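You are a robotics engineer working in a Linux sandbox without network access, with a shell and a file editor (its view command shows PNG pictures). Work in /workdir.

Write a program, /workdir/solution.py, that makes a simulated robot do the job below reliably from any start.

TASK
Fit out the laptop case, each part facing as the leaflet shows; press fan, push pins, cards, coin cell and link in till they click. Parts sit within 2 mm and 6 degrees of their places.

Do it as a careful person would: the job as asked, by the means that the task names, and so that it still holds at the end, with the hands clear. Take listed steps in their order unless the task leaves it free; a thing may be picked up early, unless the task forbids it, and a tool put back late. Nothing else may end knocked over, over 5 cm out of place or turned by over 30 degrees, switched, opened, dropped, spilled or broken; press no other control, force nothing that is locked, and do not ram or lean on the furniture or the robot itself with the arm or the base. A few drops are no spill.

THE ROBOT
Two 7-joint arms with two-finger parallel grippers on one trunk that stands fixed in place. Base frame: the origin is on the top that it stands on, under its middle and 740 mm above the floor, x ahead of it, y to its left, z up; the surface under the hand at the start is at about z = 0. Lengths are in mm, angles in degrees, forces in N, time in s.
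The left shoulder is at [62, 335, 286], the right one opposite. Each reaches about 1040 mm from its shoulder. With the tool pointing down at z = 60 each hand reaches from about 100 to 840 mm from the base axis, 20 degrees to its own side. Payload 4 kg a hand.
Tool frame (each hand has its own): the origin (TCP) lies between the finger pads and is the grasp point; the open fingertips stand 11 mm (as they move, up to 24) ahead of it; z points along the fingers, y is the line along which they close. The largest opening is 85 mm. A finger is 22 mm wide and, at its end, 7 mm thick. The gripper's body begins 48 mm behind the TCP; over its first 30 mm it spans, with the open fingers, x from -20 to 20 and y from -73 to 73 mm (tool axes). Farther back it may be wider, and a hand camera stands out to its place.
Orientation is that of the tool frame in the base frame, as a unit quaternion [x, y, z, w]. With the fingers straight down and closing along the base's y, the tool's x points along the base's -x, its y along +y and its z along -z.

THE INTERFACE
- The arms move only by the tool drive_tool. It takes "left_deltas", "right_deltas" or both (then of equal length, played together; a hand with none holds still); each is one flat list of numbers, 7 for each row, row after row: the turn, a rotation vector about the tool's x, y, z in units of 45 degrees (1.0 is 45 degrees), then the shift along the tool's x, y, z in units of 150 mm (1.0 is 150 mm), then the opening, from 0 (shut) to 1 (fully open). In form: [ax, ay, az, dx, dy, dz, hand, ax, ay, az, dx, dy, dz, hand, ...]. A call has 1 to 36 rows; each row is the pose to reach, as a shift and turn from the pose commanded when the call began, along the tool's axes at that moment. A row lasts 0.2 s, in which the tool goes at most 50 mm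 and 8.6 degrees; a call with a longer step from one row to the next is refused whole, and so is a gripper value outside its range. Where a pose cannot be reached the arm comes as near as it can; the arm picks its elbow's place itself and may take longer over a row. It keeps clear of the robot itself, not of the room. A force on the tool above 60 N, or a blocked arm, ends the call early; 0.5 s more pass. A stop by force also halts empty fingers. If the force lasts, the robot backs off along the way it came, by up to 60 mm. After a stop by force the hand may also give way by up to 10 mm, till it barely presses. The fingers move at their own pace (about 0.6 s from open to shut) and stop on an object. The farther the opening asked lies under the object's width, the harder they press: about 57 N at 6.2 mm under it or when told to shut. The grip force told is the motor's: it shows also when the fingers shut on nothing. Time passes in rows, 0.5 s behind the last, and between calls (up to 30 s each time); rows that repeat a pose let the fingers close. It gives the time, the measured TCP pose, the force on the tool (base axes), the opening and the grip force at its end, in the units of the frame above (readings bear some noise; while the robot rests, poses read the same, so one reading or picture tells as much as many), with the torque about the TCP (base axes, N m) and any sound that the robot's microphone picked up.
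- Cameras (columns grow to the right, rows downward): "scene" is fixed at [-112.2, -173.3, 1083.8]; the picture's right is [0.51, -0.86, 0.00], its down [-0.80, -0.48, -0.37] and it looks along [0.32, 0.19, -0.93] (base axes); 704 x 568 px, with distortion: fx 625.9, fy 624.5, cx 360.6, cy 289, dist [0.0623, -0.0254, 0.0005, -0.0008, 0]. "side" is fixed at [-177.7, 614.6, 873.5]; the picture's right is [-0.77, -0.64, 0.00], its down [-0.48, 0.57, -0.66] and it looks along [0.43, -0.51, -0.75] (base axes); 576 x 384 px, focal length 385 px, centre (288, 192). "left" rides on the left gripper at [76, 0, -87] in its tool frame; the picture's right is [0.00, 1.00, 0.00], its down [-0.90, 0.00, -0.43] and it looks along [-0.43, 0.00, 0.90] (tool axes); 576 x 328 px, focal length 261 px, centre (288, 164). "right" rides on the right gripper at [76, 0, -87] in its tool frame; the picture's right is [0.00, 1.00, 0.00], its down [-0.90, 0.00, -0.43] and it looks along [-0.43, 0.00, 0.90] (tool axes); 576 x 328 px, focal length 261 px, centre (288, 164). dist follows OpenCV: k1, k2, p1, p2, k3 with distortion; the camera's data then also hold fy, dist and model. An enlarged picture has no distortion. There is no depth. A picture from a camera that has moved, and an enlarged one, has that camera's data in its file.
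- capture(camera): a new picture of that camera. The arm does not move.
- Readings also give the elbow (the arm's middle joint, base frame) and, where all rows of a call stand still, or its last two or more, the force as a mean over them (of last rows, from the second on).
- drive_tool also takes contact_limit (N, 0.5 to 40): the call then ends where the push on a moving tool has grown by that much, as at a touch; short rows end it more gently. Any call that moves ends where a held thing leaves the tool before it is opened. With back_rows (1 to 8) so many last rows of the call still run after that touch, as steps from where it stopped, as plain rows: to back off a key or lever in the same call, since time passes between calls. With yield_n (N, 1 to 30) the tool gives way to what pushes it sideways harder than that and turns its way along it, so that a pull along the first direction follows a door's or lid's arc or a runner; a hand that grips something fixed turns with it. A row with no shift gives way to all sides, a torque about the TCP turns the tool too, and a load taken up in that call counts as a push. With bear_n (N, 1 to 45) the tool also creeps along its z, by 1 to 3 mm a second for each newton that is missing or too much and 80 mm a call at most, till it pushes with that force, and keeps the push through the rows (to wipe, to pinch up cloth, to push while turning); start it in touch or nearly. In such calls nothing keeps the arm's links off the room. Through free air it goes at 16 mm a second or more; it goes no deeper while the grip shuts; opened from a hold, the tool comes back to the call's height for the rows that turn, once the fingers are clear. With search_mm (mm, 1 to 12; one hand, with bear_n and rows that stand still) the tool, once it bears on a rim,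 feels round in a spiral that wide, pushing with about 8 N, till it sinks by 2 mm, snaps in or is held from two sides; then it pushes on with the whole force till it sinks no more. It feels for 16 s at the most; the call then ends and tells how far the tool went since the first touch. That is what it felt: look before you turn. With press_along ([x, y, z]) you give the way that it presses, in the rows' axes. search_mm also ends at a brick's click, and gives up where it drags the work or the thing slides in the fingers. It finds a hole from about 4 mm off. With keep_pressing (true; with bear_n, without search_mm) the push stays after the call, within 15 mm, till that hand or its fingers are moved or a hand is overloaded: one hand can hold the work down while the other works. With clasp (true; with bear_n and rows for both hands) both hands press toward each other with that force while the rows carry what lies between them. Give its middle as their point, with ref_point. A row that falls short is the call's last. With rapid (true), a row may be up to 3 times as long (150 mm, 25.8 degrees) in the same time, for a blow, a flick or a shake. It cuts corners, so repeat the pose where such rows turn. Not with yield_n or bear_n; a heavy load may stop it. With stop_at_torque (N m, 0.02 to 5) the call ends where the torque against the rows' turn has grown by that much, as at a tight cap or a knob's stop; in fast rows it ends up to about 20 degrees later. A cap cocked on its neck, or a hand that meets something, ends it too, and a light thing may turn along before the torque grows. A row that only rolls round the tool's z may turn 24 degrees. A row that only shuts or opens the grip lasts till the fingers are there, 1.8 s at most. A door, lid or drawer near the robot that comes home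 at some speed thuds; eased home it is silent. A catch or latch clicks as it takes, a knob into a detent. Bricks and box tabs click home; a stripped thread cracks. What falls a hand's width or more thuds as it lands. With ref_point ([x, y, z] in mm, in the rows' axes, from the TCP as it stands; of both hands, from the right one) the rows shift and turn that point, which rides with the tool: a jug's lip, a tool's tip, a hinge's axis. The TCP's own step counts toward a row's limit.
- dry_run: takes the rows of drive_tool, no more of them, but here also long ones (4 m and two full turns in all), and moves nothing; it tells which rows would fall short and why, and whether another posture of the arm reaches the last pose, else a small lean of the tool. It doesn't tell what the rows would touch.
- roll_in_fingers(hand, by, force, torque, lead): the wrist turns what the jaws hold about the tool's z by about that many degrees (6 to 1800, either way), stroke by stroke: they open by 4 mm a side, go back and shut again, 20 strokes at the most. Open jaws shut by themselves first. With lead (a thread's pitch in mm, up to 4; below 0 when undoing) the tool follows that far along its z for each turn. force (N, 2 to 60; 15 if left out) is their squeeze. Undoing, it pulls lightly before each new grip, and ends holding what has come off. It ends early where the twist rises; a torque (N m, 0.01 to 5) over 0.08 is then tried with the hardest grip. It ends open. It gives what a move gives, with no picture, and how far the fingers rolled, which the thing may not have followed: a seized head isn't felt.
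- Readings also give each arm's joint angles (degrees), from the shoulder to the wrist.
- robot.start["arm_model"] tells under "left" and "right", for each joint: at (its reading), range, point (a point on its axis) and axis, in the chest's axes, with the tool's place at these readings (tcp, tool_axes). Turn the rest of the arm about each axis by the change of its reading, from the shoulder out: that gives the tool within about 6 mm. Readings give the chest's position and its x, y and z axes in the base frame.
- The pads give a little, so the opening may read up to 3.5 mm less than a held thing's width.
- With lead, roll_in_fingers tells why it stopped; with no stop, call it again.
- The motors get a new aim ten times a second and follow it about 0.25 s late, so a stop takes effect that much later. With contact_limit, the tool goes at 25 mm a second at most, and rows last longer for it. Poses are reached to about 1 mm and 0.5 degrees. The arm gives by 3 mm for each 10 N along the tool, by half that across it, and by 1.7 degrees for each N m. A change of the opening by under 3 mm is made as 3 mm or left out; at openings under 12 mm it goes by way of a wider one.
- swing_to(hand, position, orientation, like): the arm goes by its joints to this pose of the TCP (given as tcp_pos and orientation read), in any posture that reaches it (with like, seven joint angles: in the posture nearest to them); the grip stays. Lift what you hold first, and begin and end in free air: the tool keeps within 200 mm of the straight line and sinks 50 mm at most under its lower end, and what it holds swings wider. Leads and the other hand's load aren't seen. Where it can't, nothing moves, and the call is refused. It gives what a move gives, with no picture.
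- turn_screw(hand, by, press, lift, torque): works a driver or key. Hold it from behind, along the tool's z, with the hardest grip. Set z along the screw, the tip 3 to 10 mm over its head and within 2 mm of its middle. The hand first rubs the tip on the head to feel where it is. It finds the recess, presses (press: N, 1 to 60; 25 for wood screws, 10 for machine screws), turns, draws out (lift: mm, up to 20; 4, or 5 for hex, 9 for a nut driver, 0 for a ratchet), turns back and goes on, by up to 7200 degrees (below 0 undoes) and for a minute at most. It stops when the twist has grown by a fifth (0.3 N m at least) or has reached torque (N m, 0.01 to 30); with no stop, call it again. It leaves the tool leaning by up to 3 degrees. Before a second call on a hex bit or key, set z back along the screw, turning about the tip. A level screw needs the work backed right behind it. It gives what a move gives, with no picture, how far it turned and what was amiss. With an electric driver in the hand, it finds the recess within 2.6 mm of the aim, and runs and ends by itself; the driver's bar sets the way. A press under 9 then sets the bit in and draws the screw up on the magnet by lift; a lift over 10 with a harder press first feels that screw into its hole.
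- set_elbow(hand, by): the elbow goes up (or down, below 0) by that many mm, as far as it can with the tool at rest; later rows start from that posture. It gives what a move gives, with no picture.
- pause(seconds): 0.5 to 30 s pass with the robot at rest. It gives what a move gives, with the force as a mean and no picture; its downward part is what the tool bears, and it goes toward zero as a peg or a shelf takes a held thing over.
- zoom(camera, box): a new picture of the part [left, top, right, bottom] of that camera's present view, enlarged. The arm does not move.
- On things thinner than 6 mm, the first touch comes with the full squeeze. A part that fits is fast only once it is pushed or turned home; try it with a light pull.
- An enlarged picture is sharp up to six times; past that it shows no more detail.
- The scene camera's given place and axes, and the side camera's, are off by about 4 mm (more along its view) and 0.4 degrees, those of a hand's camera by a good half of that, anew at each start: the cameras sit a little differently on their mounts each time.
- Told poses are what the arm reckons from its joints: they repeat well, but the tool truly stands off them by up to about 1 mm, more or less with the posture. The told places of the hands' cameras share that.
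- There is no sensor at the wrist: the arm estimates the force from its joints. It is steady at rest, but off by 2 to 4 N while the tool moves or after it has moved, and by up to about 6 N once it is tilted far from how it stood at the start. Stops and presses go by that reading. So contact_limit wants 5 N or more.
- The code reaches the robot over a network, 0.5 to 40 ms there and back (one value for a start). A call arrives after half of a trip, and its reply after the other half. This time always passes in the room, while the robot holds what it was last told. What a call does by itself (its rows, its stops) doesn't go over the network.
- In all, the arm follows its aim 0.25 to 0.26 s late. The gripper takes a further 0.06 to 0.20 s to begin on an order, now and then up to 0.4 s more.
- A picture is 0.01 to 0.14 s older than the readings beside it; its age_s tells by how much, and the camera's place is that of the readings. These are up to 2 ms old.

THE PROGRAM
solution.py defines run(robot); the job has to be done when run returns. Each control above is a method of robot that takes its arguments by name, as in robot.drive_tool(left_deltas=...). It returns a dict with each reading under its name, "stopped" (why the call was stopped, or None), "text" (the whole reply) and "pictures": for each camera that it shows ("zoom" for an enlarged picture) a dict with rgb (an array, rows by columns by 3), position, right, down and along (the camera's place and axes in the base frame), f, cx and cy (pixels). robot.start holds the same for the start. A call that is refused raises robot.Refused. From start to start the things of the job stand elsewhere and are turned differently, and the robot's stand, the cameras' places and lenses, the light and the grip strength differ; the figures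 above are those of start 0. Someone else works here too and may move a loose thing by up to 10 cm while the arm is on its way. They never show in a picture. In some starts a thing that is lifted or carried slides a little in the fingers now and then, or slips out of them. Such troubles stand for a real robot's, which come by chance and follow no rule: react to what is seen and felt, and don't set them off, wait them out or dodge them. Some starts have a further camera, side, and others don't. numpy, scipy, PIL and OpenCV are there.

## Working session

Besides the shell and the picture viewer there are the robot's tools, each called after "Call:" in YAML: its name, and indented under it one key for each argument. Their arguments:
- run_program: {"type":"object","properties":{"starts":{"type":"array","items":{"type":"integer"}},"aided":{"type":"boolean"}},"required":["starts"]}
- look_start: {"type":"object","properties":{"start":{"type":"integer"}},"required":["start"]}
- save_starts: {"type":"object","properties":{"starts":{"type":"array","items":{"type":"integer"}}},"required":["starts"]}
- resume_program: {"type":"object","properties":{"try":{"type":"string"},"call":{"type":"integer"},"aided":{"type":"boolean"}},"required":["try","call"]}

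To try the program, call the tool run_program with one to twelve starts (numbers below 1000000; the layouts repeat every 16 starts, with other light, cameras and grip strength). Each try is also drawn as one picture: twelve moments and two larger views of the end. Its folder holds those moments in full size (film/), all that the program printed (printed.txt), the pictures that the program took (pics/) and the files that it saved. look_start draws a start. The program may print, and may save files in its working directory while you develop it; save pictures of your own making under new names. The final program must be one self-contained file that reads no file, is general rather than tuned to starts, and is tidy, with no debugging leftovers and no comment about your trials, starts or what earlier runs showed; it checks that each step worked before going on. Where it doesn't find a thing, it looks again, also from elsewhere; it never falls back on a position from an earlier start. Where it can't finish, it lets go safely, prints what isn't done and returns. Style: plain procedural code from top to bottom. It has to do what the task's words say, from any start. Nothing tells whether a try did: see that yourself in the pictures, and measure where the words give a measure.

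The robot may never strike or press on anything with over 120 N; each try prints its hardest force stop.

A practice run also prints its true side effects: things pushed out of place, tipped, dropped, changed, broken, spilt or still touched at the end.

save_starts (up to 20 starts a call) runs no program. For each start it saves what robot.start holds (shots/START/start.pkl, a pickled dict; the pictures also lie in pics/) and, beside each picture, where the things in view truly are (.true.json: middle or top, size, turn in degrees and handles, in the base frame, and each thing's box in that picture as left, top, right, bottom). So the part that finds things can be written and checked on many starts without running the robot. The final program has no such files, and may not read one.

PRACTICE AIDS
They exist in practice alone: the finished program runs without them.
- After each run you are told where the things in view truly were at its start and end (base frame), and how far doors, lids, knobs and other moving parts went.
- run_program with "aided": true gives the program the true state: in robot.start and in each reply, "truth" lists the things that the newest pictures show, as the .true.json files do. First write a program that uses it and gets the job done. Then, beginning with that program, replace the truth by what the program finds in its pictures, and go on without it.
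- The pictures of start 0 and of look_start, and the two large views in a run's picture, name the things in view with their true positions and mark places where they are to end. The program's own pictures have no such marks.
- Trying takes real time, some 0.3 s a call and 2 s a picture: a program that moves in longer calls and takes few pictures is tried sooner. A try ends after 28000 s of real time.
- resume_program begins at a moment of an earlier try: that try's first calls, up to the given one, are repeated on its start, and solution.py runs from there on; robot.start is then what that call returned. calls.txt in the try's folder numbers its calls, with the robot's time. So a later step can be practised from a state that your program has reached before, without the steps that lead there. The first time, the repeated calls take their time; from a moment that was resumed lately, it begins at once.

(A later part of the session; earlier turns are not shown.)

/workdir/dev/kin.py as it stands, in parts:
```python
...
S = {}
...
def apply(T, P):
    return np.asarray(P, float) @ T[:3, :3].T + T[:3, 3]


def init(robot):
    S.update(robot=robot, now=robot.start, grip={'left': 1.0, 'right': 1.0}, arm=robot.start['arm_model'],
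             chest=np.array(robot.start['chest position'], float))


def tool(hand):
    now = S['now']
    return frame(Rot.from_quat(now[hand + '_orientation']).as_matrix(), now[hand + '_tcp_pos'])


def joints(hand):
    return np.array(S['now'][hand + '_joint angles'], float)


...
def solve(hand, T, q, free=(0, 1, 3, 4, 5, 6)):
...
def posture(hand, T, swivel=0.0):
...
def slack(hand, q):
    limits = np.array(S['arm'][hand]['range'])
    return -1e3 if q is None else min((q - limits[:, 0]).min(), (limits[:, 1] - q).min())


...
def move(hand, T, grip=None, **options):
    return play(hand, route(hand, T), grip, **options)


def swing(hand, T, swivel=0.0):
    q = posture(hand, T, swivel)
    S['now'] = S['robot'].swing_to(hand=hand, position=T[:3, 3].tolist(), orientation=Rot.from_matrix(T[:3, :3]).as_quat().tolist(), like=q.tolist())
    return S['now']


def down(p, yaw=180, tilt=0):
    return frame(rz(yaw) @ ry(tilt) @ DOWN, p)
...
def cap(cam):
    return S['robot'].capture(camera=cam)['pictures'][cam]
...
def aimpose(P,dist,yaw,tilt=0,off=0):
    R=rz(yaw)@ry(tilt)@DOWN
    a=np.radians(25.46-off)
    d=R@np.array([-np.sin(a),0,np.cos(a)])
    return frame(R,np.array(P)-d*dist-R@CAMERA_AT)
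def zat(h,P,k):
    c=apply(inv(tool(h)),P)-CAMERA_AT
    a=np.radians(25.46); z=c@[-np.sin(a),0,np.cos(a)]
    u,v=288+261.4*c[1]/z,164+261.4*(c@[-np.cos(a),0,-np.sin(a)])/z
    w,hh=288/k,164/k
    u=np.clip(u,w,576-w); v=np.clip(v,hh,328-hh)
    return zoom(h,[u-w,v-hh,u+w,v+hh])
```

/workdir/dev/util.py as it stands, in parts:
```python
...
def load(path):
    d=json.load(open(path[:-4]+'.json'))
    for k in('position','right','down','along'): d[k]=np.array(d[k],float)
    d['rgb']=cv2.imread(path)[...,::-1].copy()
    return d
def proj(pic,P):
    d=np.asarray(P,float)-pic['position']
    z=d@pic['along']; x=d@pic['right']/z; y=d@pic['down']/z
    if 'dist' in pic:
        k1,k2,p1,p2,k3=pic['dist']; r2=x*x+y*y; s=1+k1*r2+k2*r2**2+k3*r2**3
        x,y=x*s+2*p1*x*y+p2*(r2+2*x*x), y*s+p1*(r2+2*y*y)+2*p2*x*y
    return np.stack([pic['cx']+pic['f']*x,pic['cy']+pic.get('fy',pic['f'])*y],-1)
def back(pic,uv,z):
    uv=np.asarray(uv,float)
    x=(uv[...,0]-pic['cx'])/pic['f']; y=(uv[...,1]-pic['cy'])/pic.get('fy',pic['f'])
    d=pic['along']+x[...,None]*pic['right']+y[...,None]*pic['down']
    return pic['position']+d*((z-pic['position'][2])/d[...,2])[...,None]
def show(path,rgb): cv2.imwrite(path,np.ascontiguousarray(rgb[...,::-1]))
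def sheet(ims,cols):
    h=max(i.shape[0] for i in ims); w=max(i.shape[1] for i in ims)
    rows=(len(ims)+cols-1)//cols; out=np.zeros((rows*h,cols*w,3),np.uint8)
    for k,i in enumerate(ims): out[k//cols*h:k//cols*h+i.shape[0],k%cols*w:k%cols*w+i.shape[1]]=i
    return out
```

View /tmp/a.png

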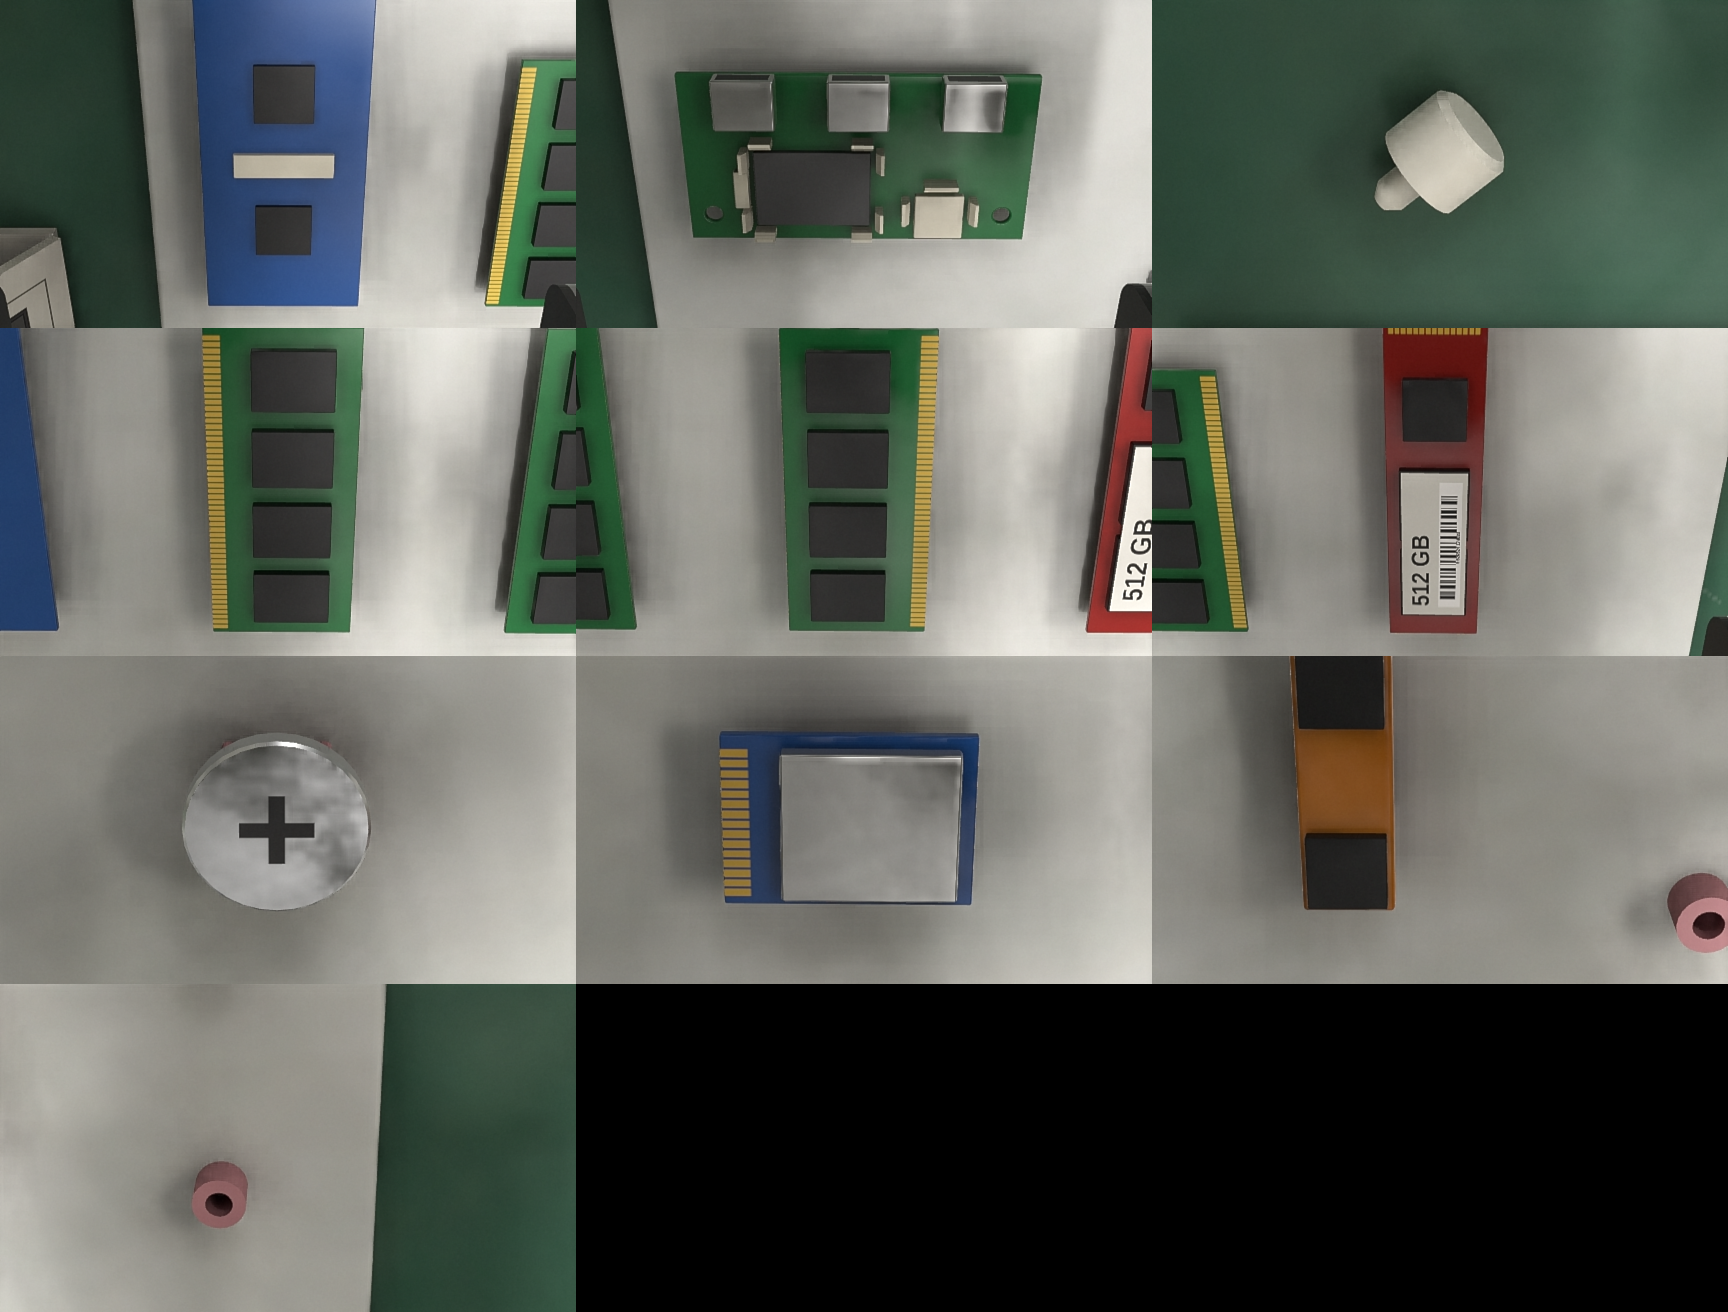

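View /tmp/b.png

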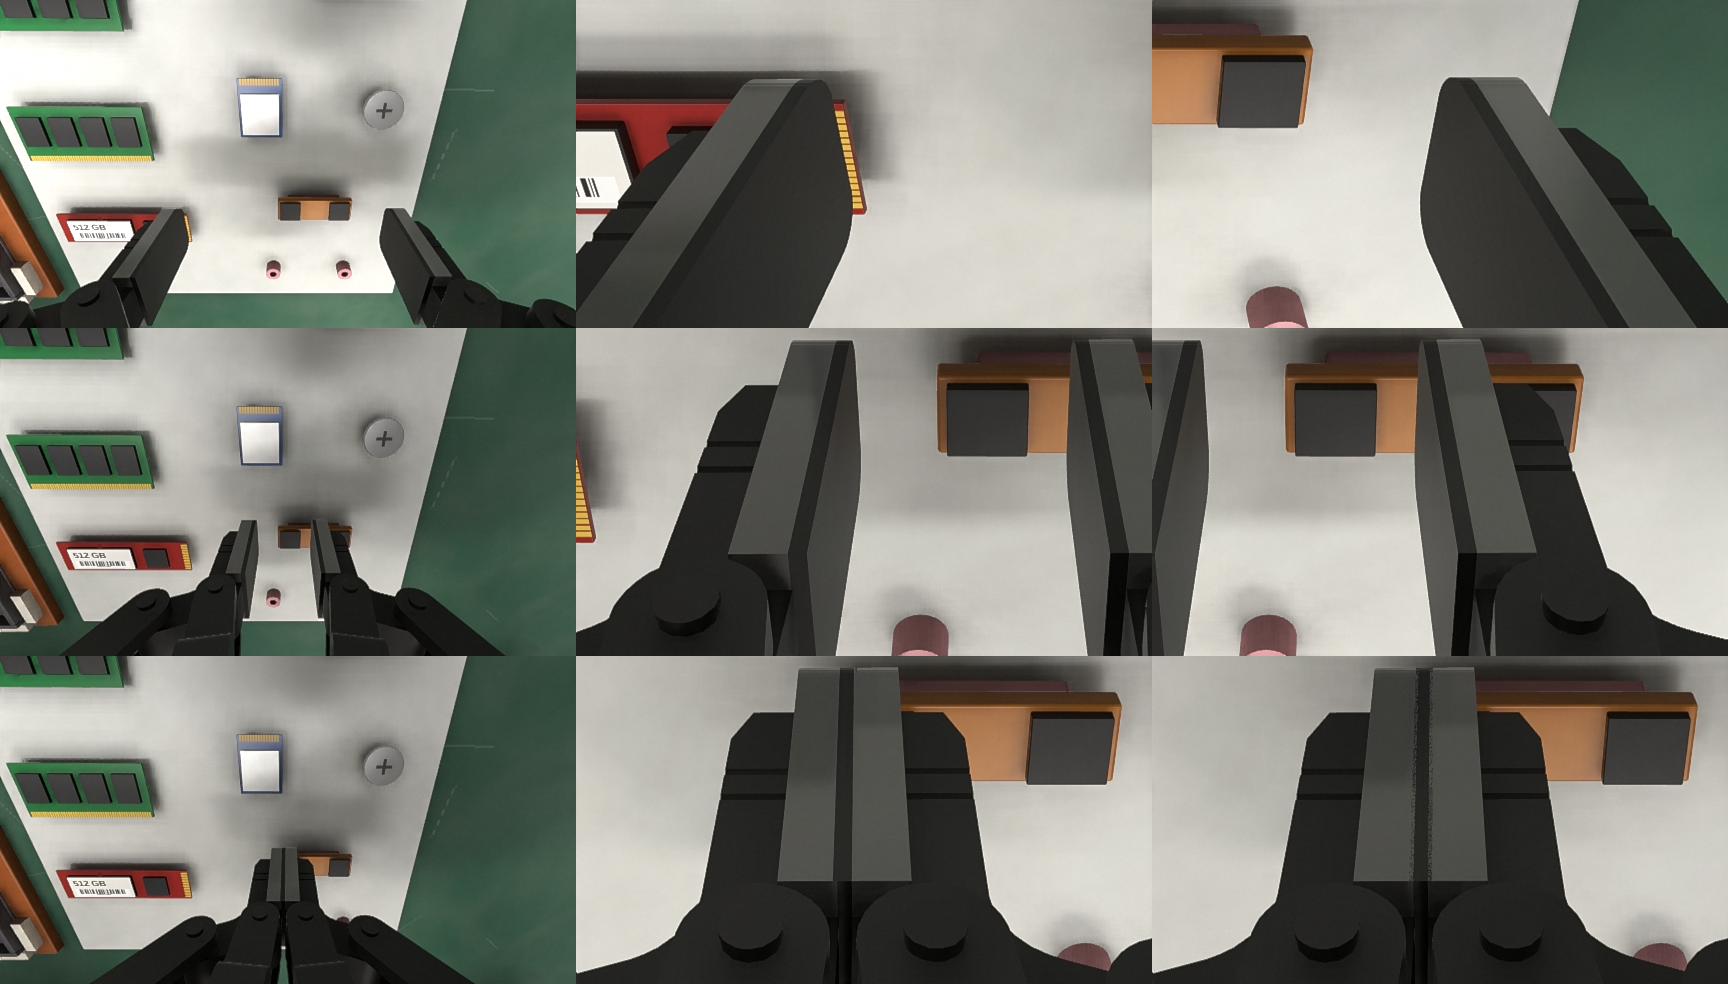

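```bash
cd /workdir; cat > dev/ba.py <<'E'
import sys; sys.path.insert(0,'/workdir/dev')
from util import *
from scipy.optimize import least_squares
from scipy.sparse import lil_matrix
np.set_printoptions(precision=3,suppress=True,linewidth=150)
L=pickle.load(open('runs/006_start0/log.pkl','rb'))
sift=cv2.SIFT_create(contrastThreshold=0.02)
F=[]
for l in L:
    p=l['pic']; p['cx']-=.5; p['cy']-=.5
    k,d=sift.detectAndCompute(cv2.cvtColor(p['rgb'],cv2.COLOR_RGB2GRAY),None)
    uv=np.array([q.pt for q in k])-0.25; F.append((uv,d,back(p,uv,13)))
M=[]
for i in range(len(L)):
    for j in range(i):
        D=np.linalg.norm(F[i][2][:,None]-F[j][2][None],axis=-1)
        if (D<9).sum()<30: continue
        E=np.linalg.norm(F[i][1][:,None]-F[j][1][None],axis=-1); E[D>9]=1e4
        b=E.argmin(1); s=np.sort(E,1); ok=(s[:,0]<200)&(s[:,0]<.7*s[:,1])&(E.argmin(0)[b]==np.arange(len(b)))
        a=np.where(ok)[0]
        if len(a)>60: a=np.random.choice(a,60,replace=False)
        for x in a: M.append((i,j,*F[i][0][x],*F[j][0][b[x]]))
M=np.array(M); print(len(M)); I=M[:,0].astype(int); J=M[:,1].astype(int)
C0=np.array([l['pic']['position'] for l in L]); R0=np.array([np.c_[l['pic']['right'],l['pic']['down'],l['pic']['along']] for l in L])
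K=np.array([[l['pic']['f'],l['pic']['cx'],l['pic']['cy']] for l in L])
def cams(x):
    v=x[6:].reshape(-1,6)
    C=C0+R0@x[:3]+v[:,:3]; R=Rot.from_rotvec(v[:,3:],degrees=True).as_matrix()@R0@Rot.from_rotvec(x[3:6],degrees=True).as_matrix()
    return C,R
def rays(R,I,uv):
    d=np.c_[(uv-K[I,1:])/K[I,:1],np.ones(len(I))]; d=np.einsum('nij,nj->ni',R[I],d); return d/np.linalg.norm(d,axis=1)[:,None]
def tri(x):
    C,R=cams(x); a=rays(R,I,M[:,2:4]); b=rays(R,J,M[:,4:6]); n=np.cross(a,b); nn=np.linalg.norm(n,axis=1)
    t=(np.cross(C[J]-C[I],b)*n).sum(1)/nn**2
    return ((C[J]-C[I])*n).sum(1)/nn, C[I]+a*t[:,None]
def res(x):
    v=x[6:].reshape(-1,6); e=tri(x)[0]/.06
    e=np.sign(e)*np.sqrt(np.log1p(e*e))
    return np.r_[e*.5,(v/[sig,sig,sig,sig/6,sig/6,sig/6]).ravel(),x[:6]/[3,3,3,.4,.4,.4]]
x=np.zeros(6+6*len(L)); sig=.15
r=least_squares(lambda h:tri(np.r_[h,x[6:]])[0],x[:6],loss='soft_l1',f_scale=.3); x[:6]=r.x; print(x[:6],np.median(abs(tri(x)[0])))
A=lil_matrix((len(M)+len(x),len(x))); A[:len(M),:6]=1
for k in range(6): A[np.arange(len(M)),6+6*I+k]=1; A[np.arange(len(M)),6+6*J+k]=1
for k in range(len(x)): A[len(M)+k,(k+6)%len(x)]=1
x=least_squares(res,x,jac_sparsity=A,max_nfev=60).x
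e,P=tri(x); print(x[:6],np.median(abs(e)),x[6:].reshape(-1,6).std(0))
h,b=np.histogram(P[abs(e)<.1,2],np.arange(-2,22,.25)); print([(float(q),int(w)) for q,w in zip(b,h) if w>25])
C,R=cams(x)
for l,c,r in zip(L,C,R): l['pic'].update(position=c,right=r[:,0],down=r[:,1],along=r[:,2])
pickle.dump(L,open('dev/case_ba.pkl','wb'))
E
time python3 dev/ba.py
```

```text
8535
[-2.47  -0.073  3.406 -0.408  0.025  0.061] 0.3149688645890345
[-2.233  0.55   3.037 -0.301 -0.048  0.067] 0.11521859620390344 [0.107 0.117 0.081 0.01  0.011 0.006]
[(12.75, 29), (13.0, 71), (13.25, 374), (13.5, 2144), (13.75, 220), (14.0, 56), (14.25, 43), (14.5, 32), (14.75, 29), (15.25, 39), (15.5, 67), (15.75, 40), (16.25, 28), (16.75, 33), (17.0, 48), (17.25, 28), (17.5, 44), (17.75, 55), (18.0, 57), (18.25, 41), (18.5, 29), (19.0, 33), (19.25, 31), (20.0, 42)]
real	1m2.996s
user	0m49.649s
sys	0m13.170s
```

```bash
cd /workdir; python3 - <<'E'
s=open('dev/ba.py').read()
a=s.index("A=lil_matrix"); b=s.index("e,P=tri(x); print")
s=s[:a]+'''
e,P=tri(x)
x=np.r_[x,13.6]
def pl(x):
    C,R=cams(x[:-1]); a=rays(R,I,M[:,2:4]); b=rays(R,J,M[:,4:6]); z=x[-1]
    return ((C[I]+a*((z-C[I,2])/a[:,2])[:,None])-(C[J]+b*((z-C[J,2])/b[:,2])[:,None]))[:,:2]
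ok=np.linalg.norm(pl(x),axis=1)<1.5; M=M[ok]; I=I[ok]; J=J[ok]; print(ok.sum())
W=np.r_[1/np.array([3,3,3,.4,.4,.4]),np.tile(1/np.array([.2,.2,.2,.03,.03,.03]),len(L)),1e-3]
for it,c in enumerate((1,.5,.3,.2,.1,.1,.08,.08)):
    r=pl(x); w=np.repeat(1/(1+(r**2).sum(1)/c**2)**2,2)/.1**2; Jm=np.zeros((r.size,len(x)))
    for k in range(len(x)):
        d=x.copy(); d[k]+=1e-4; Jm[:,k]=(pl(d)-r).ravel()/1e-4
    x=x-np.linalg.solve(Jm.T@(Jm*w[:,None])+np.diag(W**2),Jm.T@(w*r.ravel())+W**2*np.r_[x[:-1],0])
    print(x[:6],x[-1],np.median(np.linalg.norm(r,axis=1)))
x=x[:-1]
'''+s[b:]
open('dev/ba.py','w').write(s)
E
time python3 dev/ba.py
cat > /tmp/o.py <<'E'
import sys; sys.path.insert(0,'dev')
from util import *
L=pickle.load(open('dev/case_ba.pkl','rb'))
k=.2
X,Y=np.meshgrid(np.arange(365,115,-k),np.arange(220,-140,-k),indexing='ij')
P=np.dstack([X,Y,0*X+13.6]); acc=np.zeros(X.shape+(3,)); ws=np.zeros(X.shape)+1e-6
for l in L:
    if l['tag'][2]==0: continue
    uv=proj(l['pic'],P).astype(np.float32)
    w=np.clip(np.minimum(np.minimum(uv[...,0],575-uv[...,0]),np.minimum(uv[...,1],327-uv[...,1])),0,None)**4
    acc+=w[...,None]*cv2.remap(l['pic']['rgb'],uv[...,0],uv[...,1],cv2.INTER_LINEAR); ws+=w
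show('/tmp/a.png',(acc/ws[...,None]).astype(np.uint8)); print(sum(l['tag'][2]>0 for l in L))
E
python3 /tmp/o.py
```

```text
8535
[-2.481 -0.081  3.414 -0.409  0.028  0.062] 0.3153705679093334
4643
[-2.276  0.246  3.54  -0.374 -0.033  0.058] 13.75043246715856 0.5933032131342251
[-2.282  0.436  3.13  -0.327 -0.033  0.075] 13.673580970061943 0.19643983872927923
[-2.285  0.546  2.992 -0.306 -0.033  0.077] 13.698119944145557 0.10944358124139397
[-2.289  0.587  2.959 -0.298 -0.032  0.076] 13.702102885581624 0.0956761166872577
[-2.279  0.619  2.941 -0.294 -0.035  0.075] 13.724163063425594 0.09520750360561286
[-2.272  0.629  2.948 -0.292 -0.037  0.076] 13.722668171276931 0.09623434763172212
[-2.267  0.637  2.943 -0.291 -0.038  0.075] 13.729455239466402 0.09603789765197478
[-2.265  0.637  2.946 -0.291 -0.039  0.074] 13.726902281943332 0.09686145728482198
[-2.265  0.637  2.946 -0.291 -0.039  0.074] 0.04131568744946828 [0.126 0.118 0.095 0.009 0.011 0.008]
[(13.0, 34), (13.25, 119), (13.5, 1742), (13.75, 865), (14.0, 86), (14.25, 47), (14.5, 36), (14.75, 28), (15.5, 37), (15.75, 50), (17.0, 27)]
12
real	0m44.319s
user	0m34.373s
sys	0m11.960s
```

View /tmp/a.png

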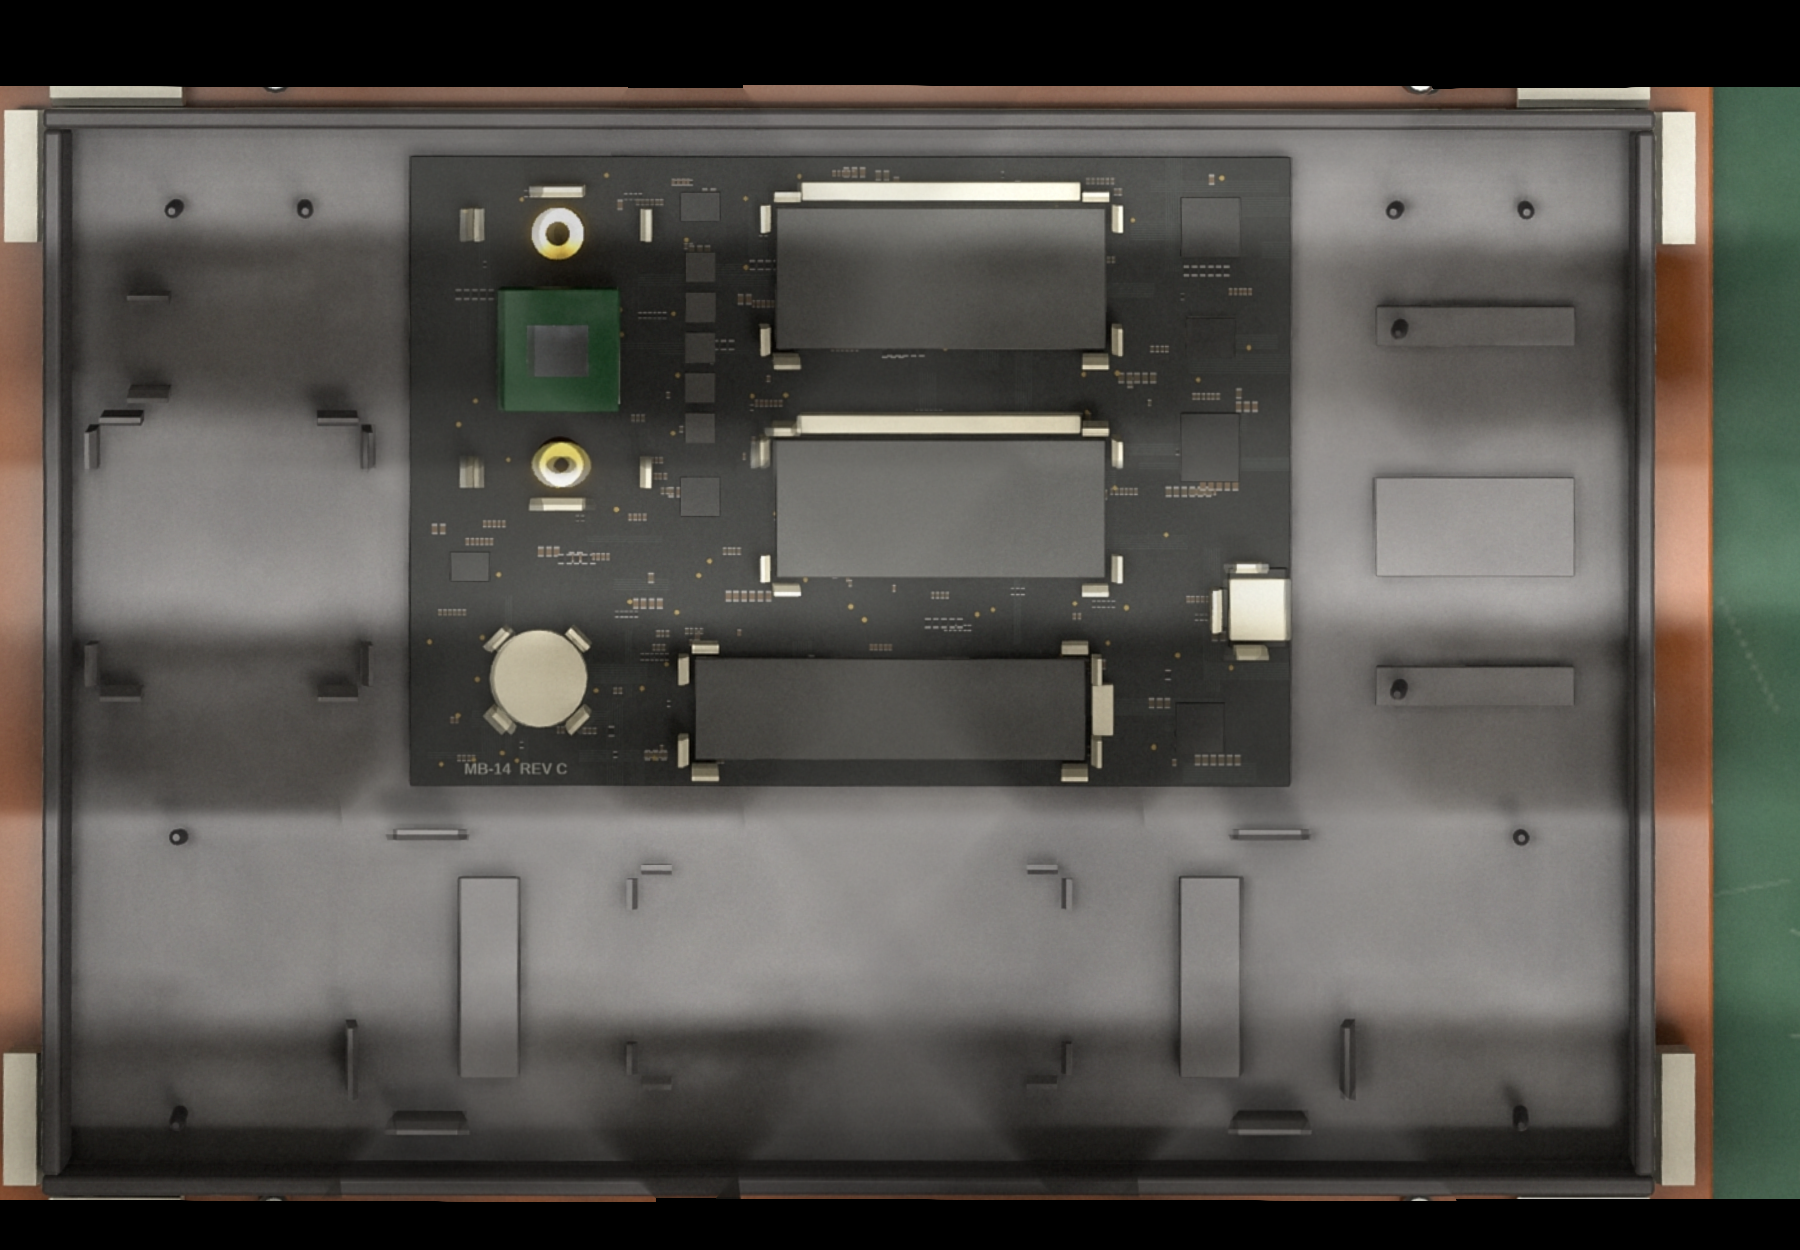

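```bash
cd /workdir; cat > dev/e5.py <<'E'
def goto(h,T):
    q=posture(h,T)
    if slack(h,q)<2: return False
    r=move(h,T)
    if np.abs(tool(h)-T).max()>3: print('short',r['text'][-300:]); return False
    return True
def run(robot):
    init(robot)
    log=[]
    def rec(tag,h,P,k):
        log.append(dict(tag=tag,hand=h,pic=zat(h,P,k) if k>1 else cap(h),tool=tool(h),q=joints(h),open=S['now'][h+'_opening']))
    W=lambda X,Y,z:np.array([234.5+Y,49.9-X,z])
    swing('left',down((350,500,350),180)); h='right'
    swing(h,down((300,0,300),180))
    for yaw in (0,90):
        goto(h,down((300,0,200),yaw))
        for X,Y in ((-135,88),(-134,-37),(-146,44),(-58,36),(-15,45),(-62,-5),(48,-11),(82,9),(110,-7),(-41,-45),(-85,-38),(-100,-85)):
            P=W(X,Y,14)
            T=aimpose(P,150,yaw,-30,5)
            if T[2,3]<60 or not goto(h,T): print('skip',yaw,X,Y,T[2,3]); continue
            rec(('side',yaw,X,Y),h,P,6)
            rec(('wide',yaw,X,Y),h,P,2)
    goto(h,down((300,-300,150),180))
    rec(('fingers',1),h,P,1)
    for s in (-1,1): rec(('finger',1,s),h,apply(tool(h),(0,s*44,-8)),2.5)
    pickle.dump(log,open('log.pkl','wb'))
E
cat dev/kin.py dev/e5.py > solution.py
```

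```text
(no output)
```

Call:
run_program:
  starts: [0]
  aided: true

```text
start 0: the program ran to its end; ended at 60 s after 72 calls; force stops 0; side effects: none; picture: runs/007_start0/film.png
truly, at the start (base frame, mm): blue touchpad board middle [419.0, -238.0, 15.0], turned -88.0 degrees; long battery pack middle [410.0, 402.0, 16.0], turned -92.0 degrees; laptop speaker middle [218.0, 501.0, 18.0], turned -92.0 degrees; lid hinge middle [240.0, 350.0, 18.0], turned -92.0 degrees; laptop speaker middle [216.0, 445.0, 18.0], turned -92.0 degrees; lid hinge middle [186.0, 352.0, 18.0], turned -92.0 degrees; copper heat sink middle [6.0, 153.0, 6.0], turned 76.0 degrees; green port board middle [400.0, -373.0, 17.0], turned -88.0 degrees; cooling fan middle [319.0, 329.0, 18.0], turned -92.0 degrees; push pin middle [391.0, -96.0, 6.0], turned 44.0 degrees; push pin middle [380.0, -427.0, 6.0], turned -64.0 degrees; green memory module middle [349.0, -232.0, 15.0], turned -88.0 degrees; green memory module middle [285.0, -234.0, 15.0], turned 92.0 degrees; red storage card middle [224.0, -242.0, 15.0], turned -88.0 degrees; coin cell middle [304.0, -390.0, 15.0], turned -88.0 degrees; radio card middle [302.0, -328.0, 15.0], turned -88.0 degrees
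truly, at the end (base frame, mm): blue touchpad board middle [419.0, -238.0, 15.0], turned -88.0 degrees; long battery pack middle [410.0, 402.0, 16.0], turned -92.0 degrees; laptop speaker middle [218.0, 501.0, 18.0], turned -92.0 degrees; lid hinge middle [240.0, 350.0, 18.0], turned -92.0 degrees; laptop speaker middle [216.0, 445.0, 18.0], turned -92.0 degrees; lid hinge middle [186.0, 352.0, 18.0], turned -92.0 degrees; copper heat sink middle [6.0, 153.0, 6.0], turned 76.0 degrees; green port board middle [400.0, -373.0, 17.0], turned -88.0 degrees; cooling fan middle [319.0, 329.0, 18.0], turned -92.0 degrees; push pin middle [391.0, -96.0, 6.0], turned 44.0 degrees; push pin middle [380.0, -427.0, 6.0], turned -64.0 degrees; green memory module middle [349.0, -232.0, 15.0], turned -88.0 degrees; green memory module middle [285.0, -234.0, 15.0], turned 92.0 degrees; red storage card middle [224.0, -242.0, 15.0], turned -88.0 degrees; coin cell middle [304.0, -390.0, 15.0], turned -88.0 degrees; radio card middle [302.0, -328.0, 15.0], turned -88.0 degrees
skip 90 48 -11 72.14830399201145
skip 90 82 9 72.14830399201145
skip 90 110 -7 72.14830399201145
```

```bash
cd /workdir; python3 -c "
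import sys; sys.path.insert(0,'dev')
from util import *
L=pickle.load(open(sorted(glob.glob('runs/*/log.pkl'))[-1],'rb'))
z=[l for l in L if l['tag'][0]=='side' and l['tag'][1]==0]; print([l['tag'] for l in z])
show('/tmp/a.png',sheet([l['pic']['rgb'][::-1,::-1] for l in z],3))
"
```

```text
[('side', 0, -135, 88), ('side', 0, -134, -37), ('side', 0, -146, 44), ('side', 0, -58, 36), ('side', 0, -15, 45), ('side', 0, -62, -5), ('side', 0, 48, -11), ('side', 0, 82, 9), ('side', 0, 110, -7), ('side', 0, -41, -45), ('side', 0, -85, -38), ('side', 0, -100, -85)]
```

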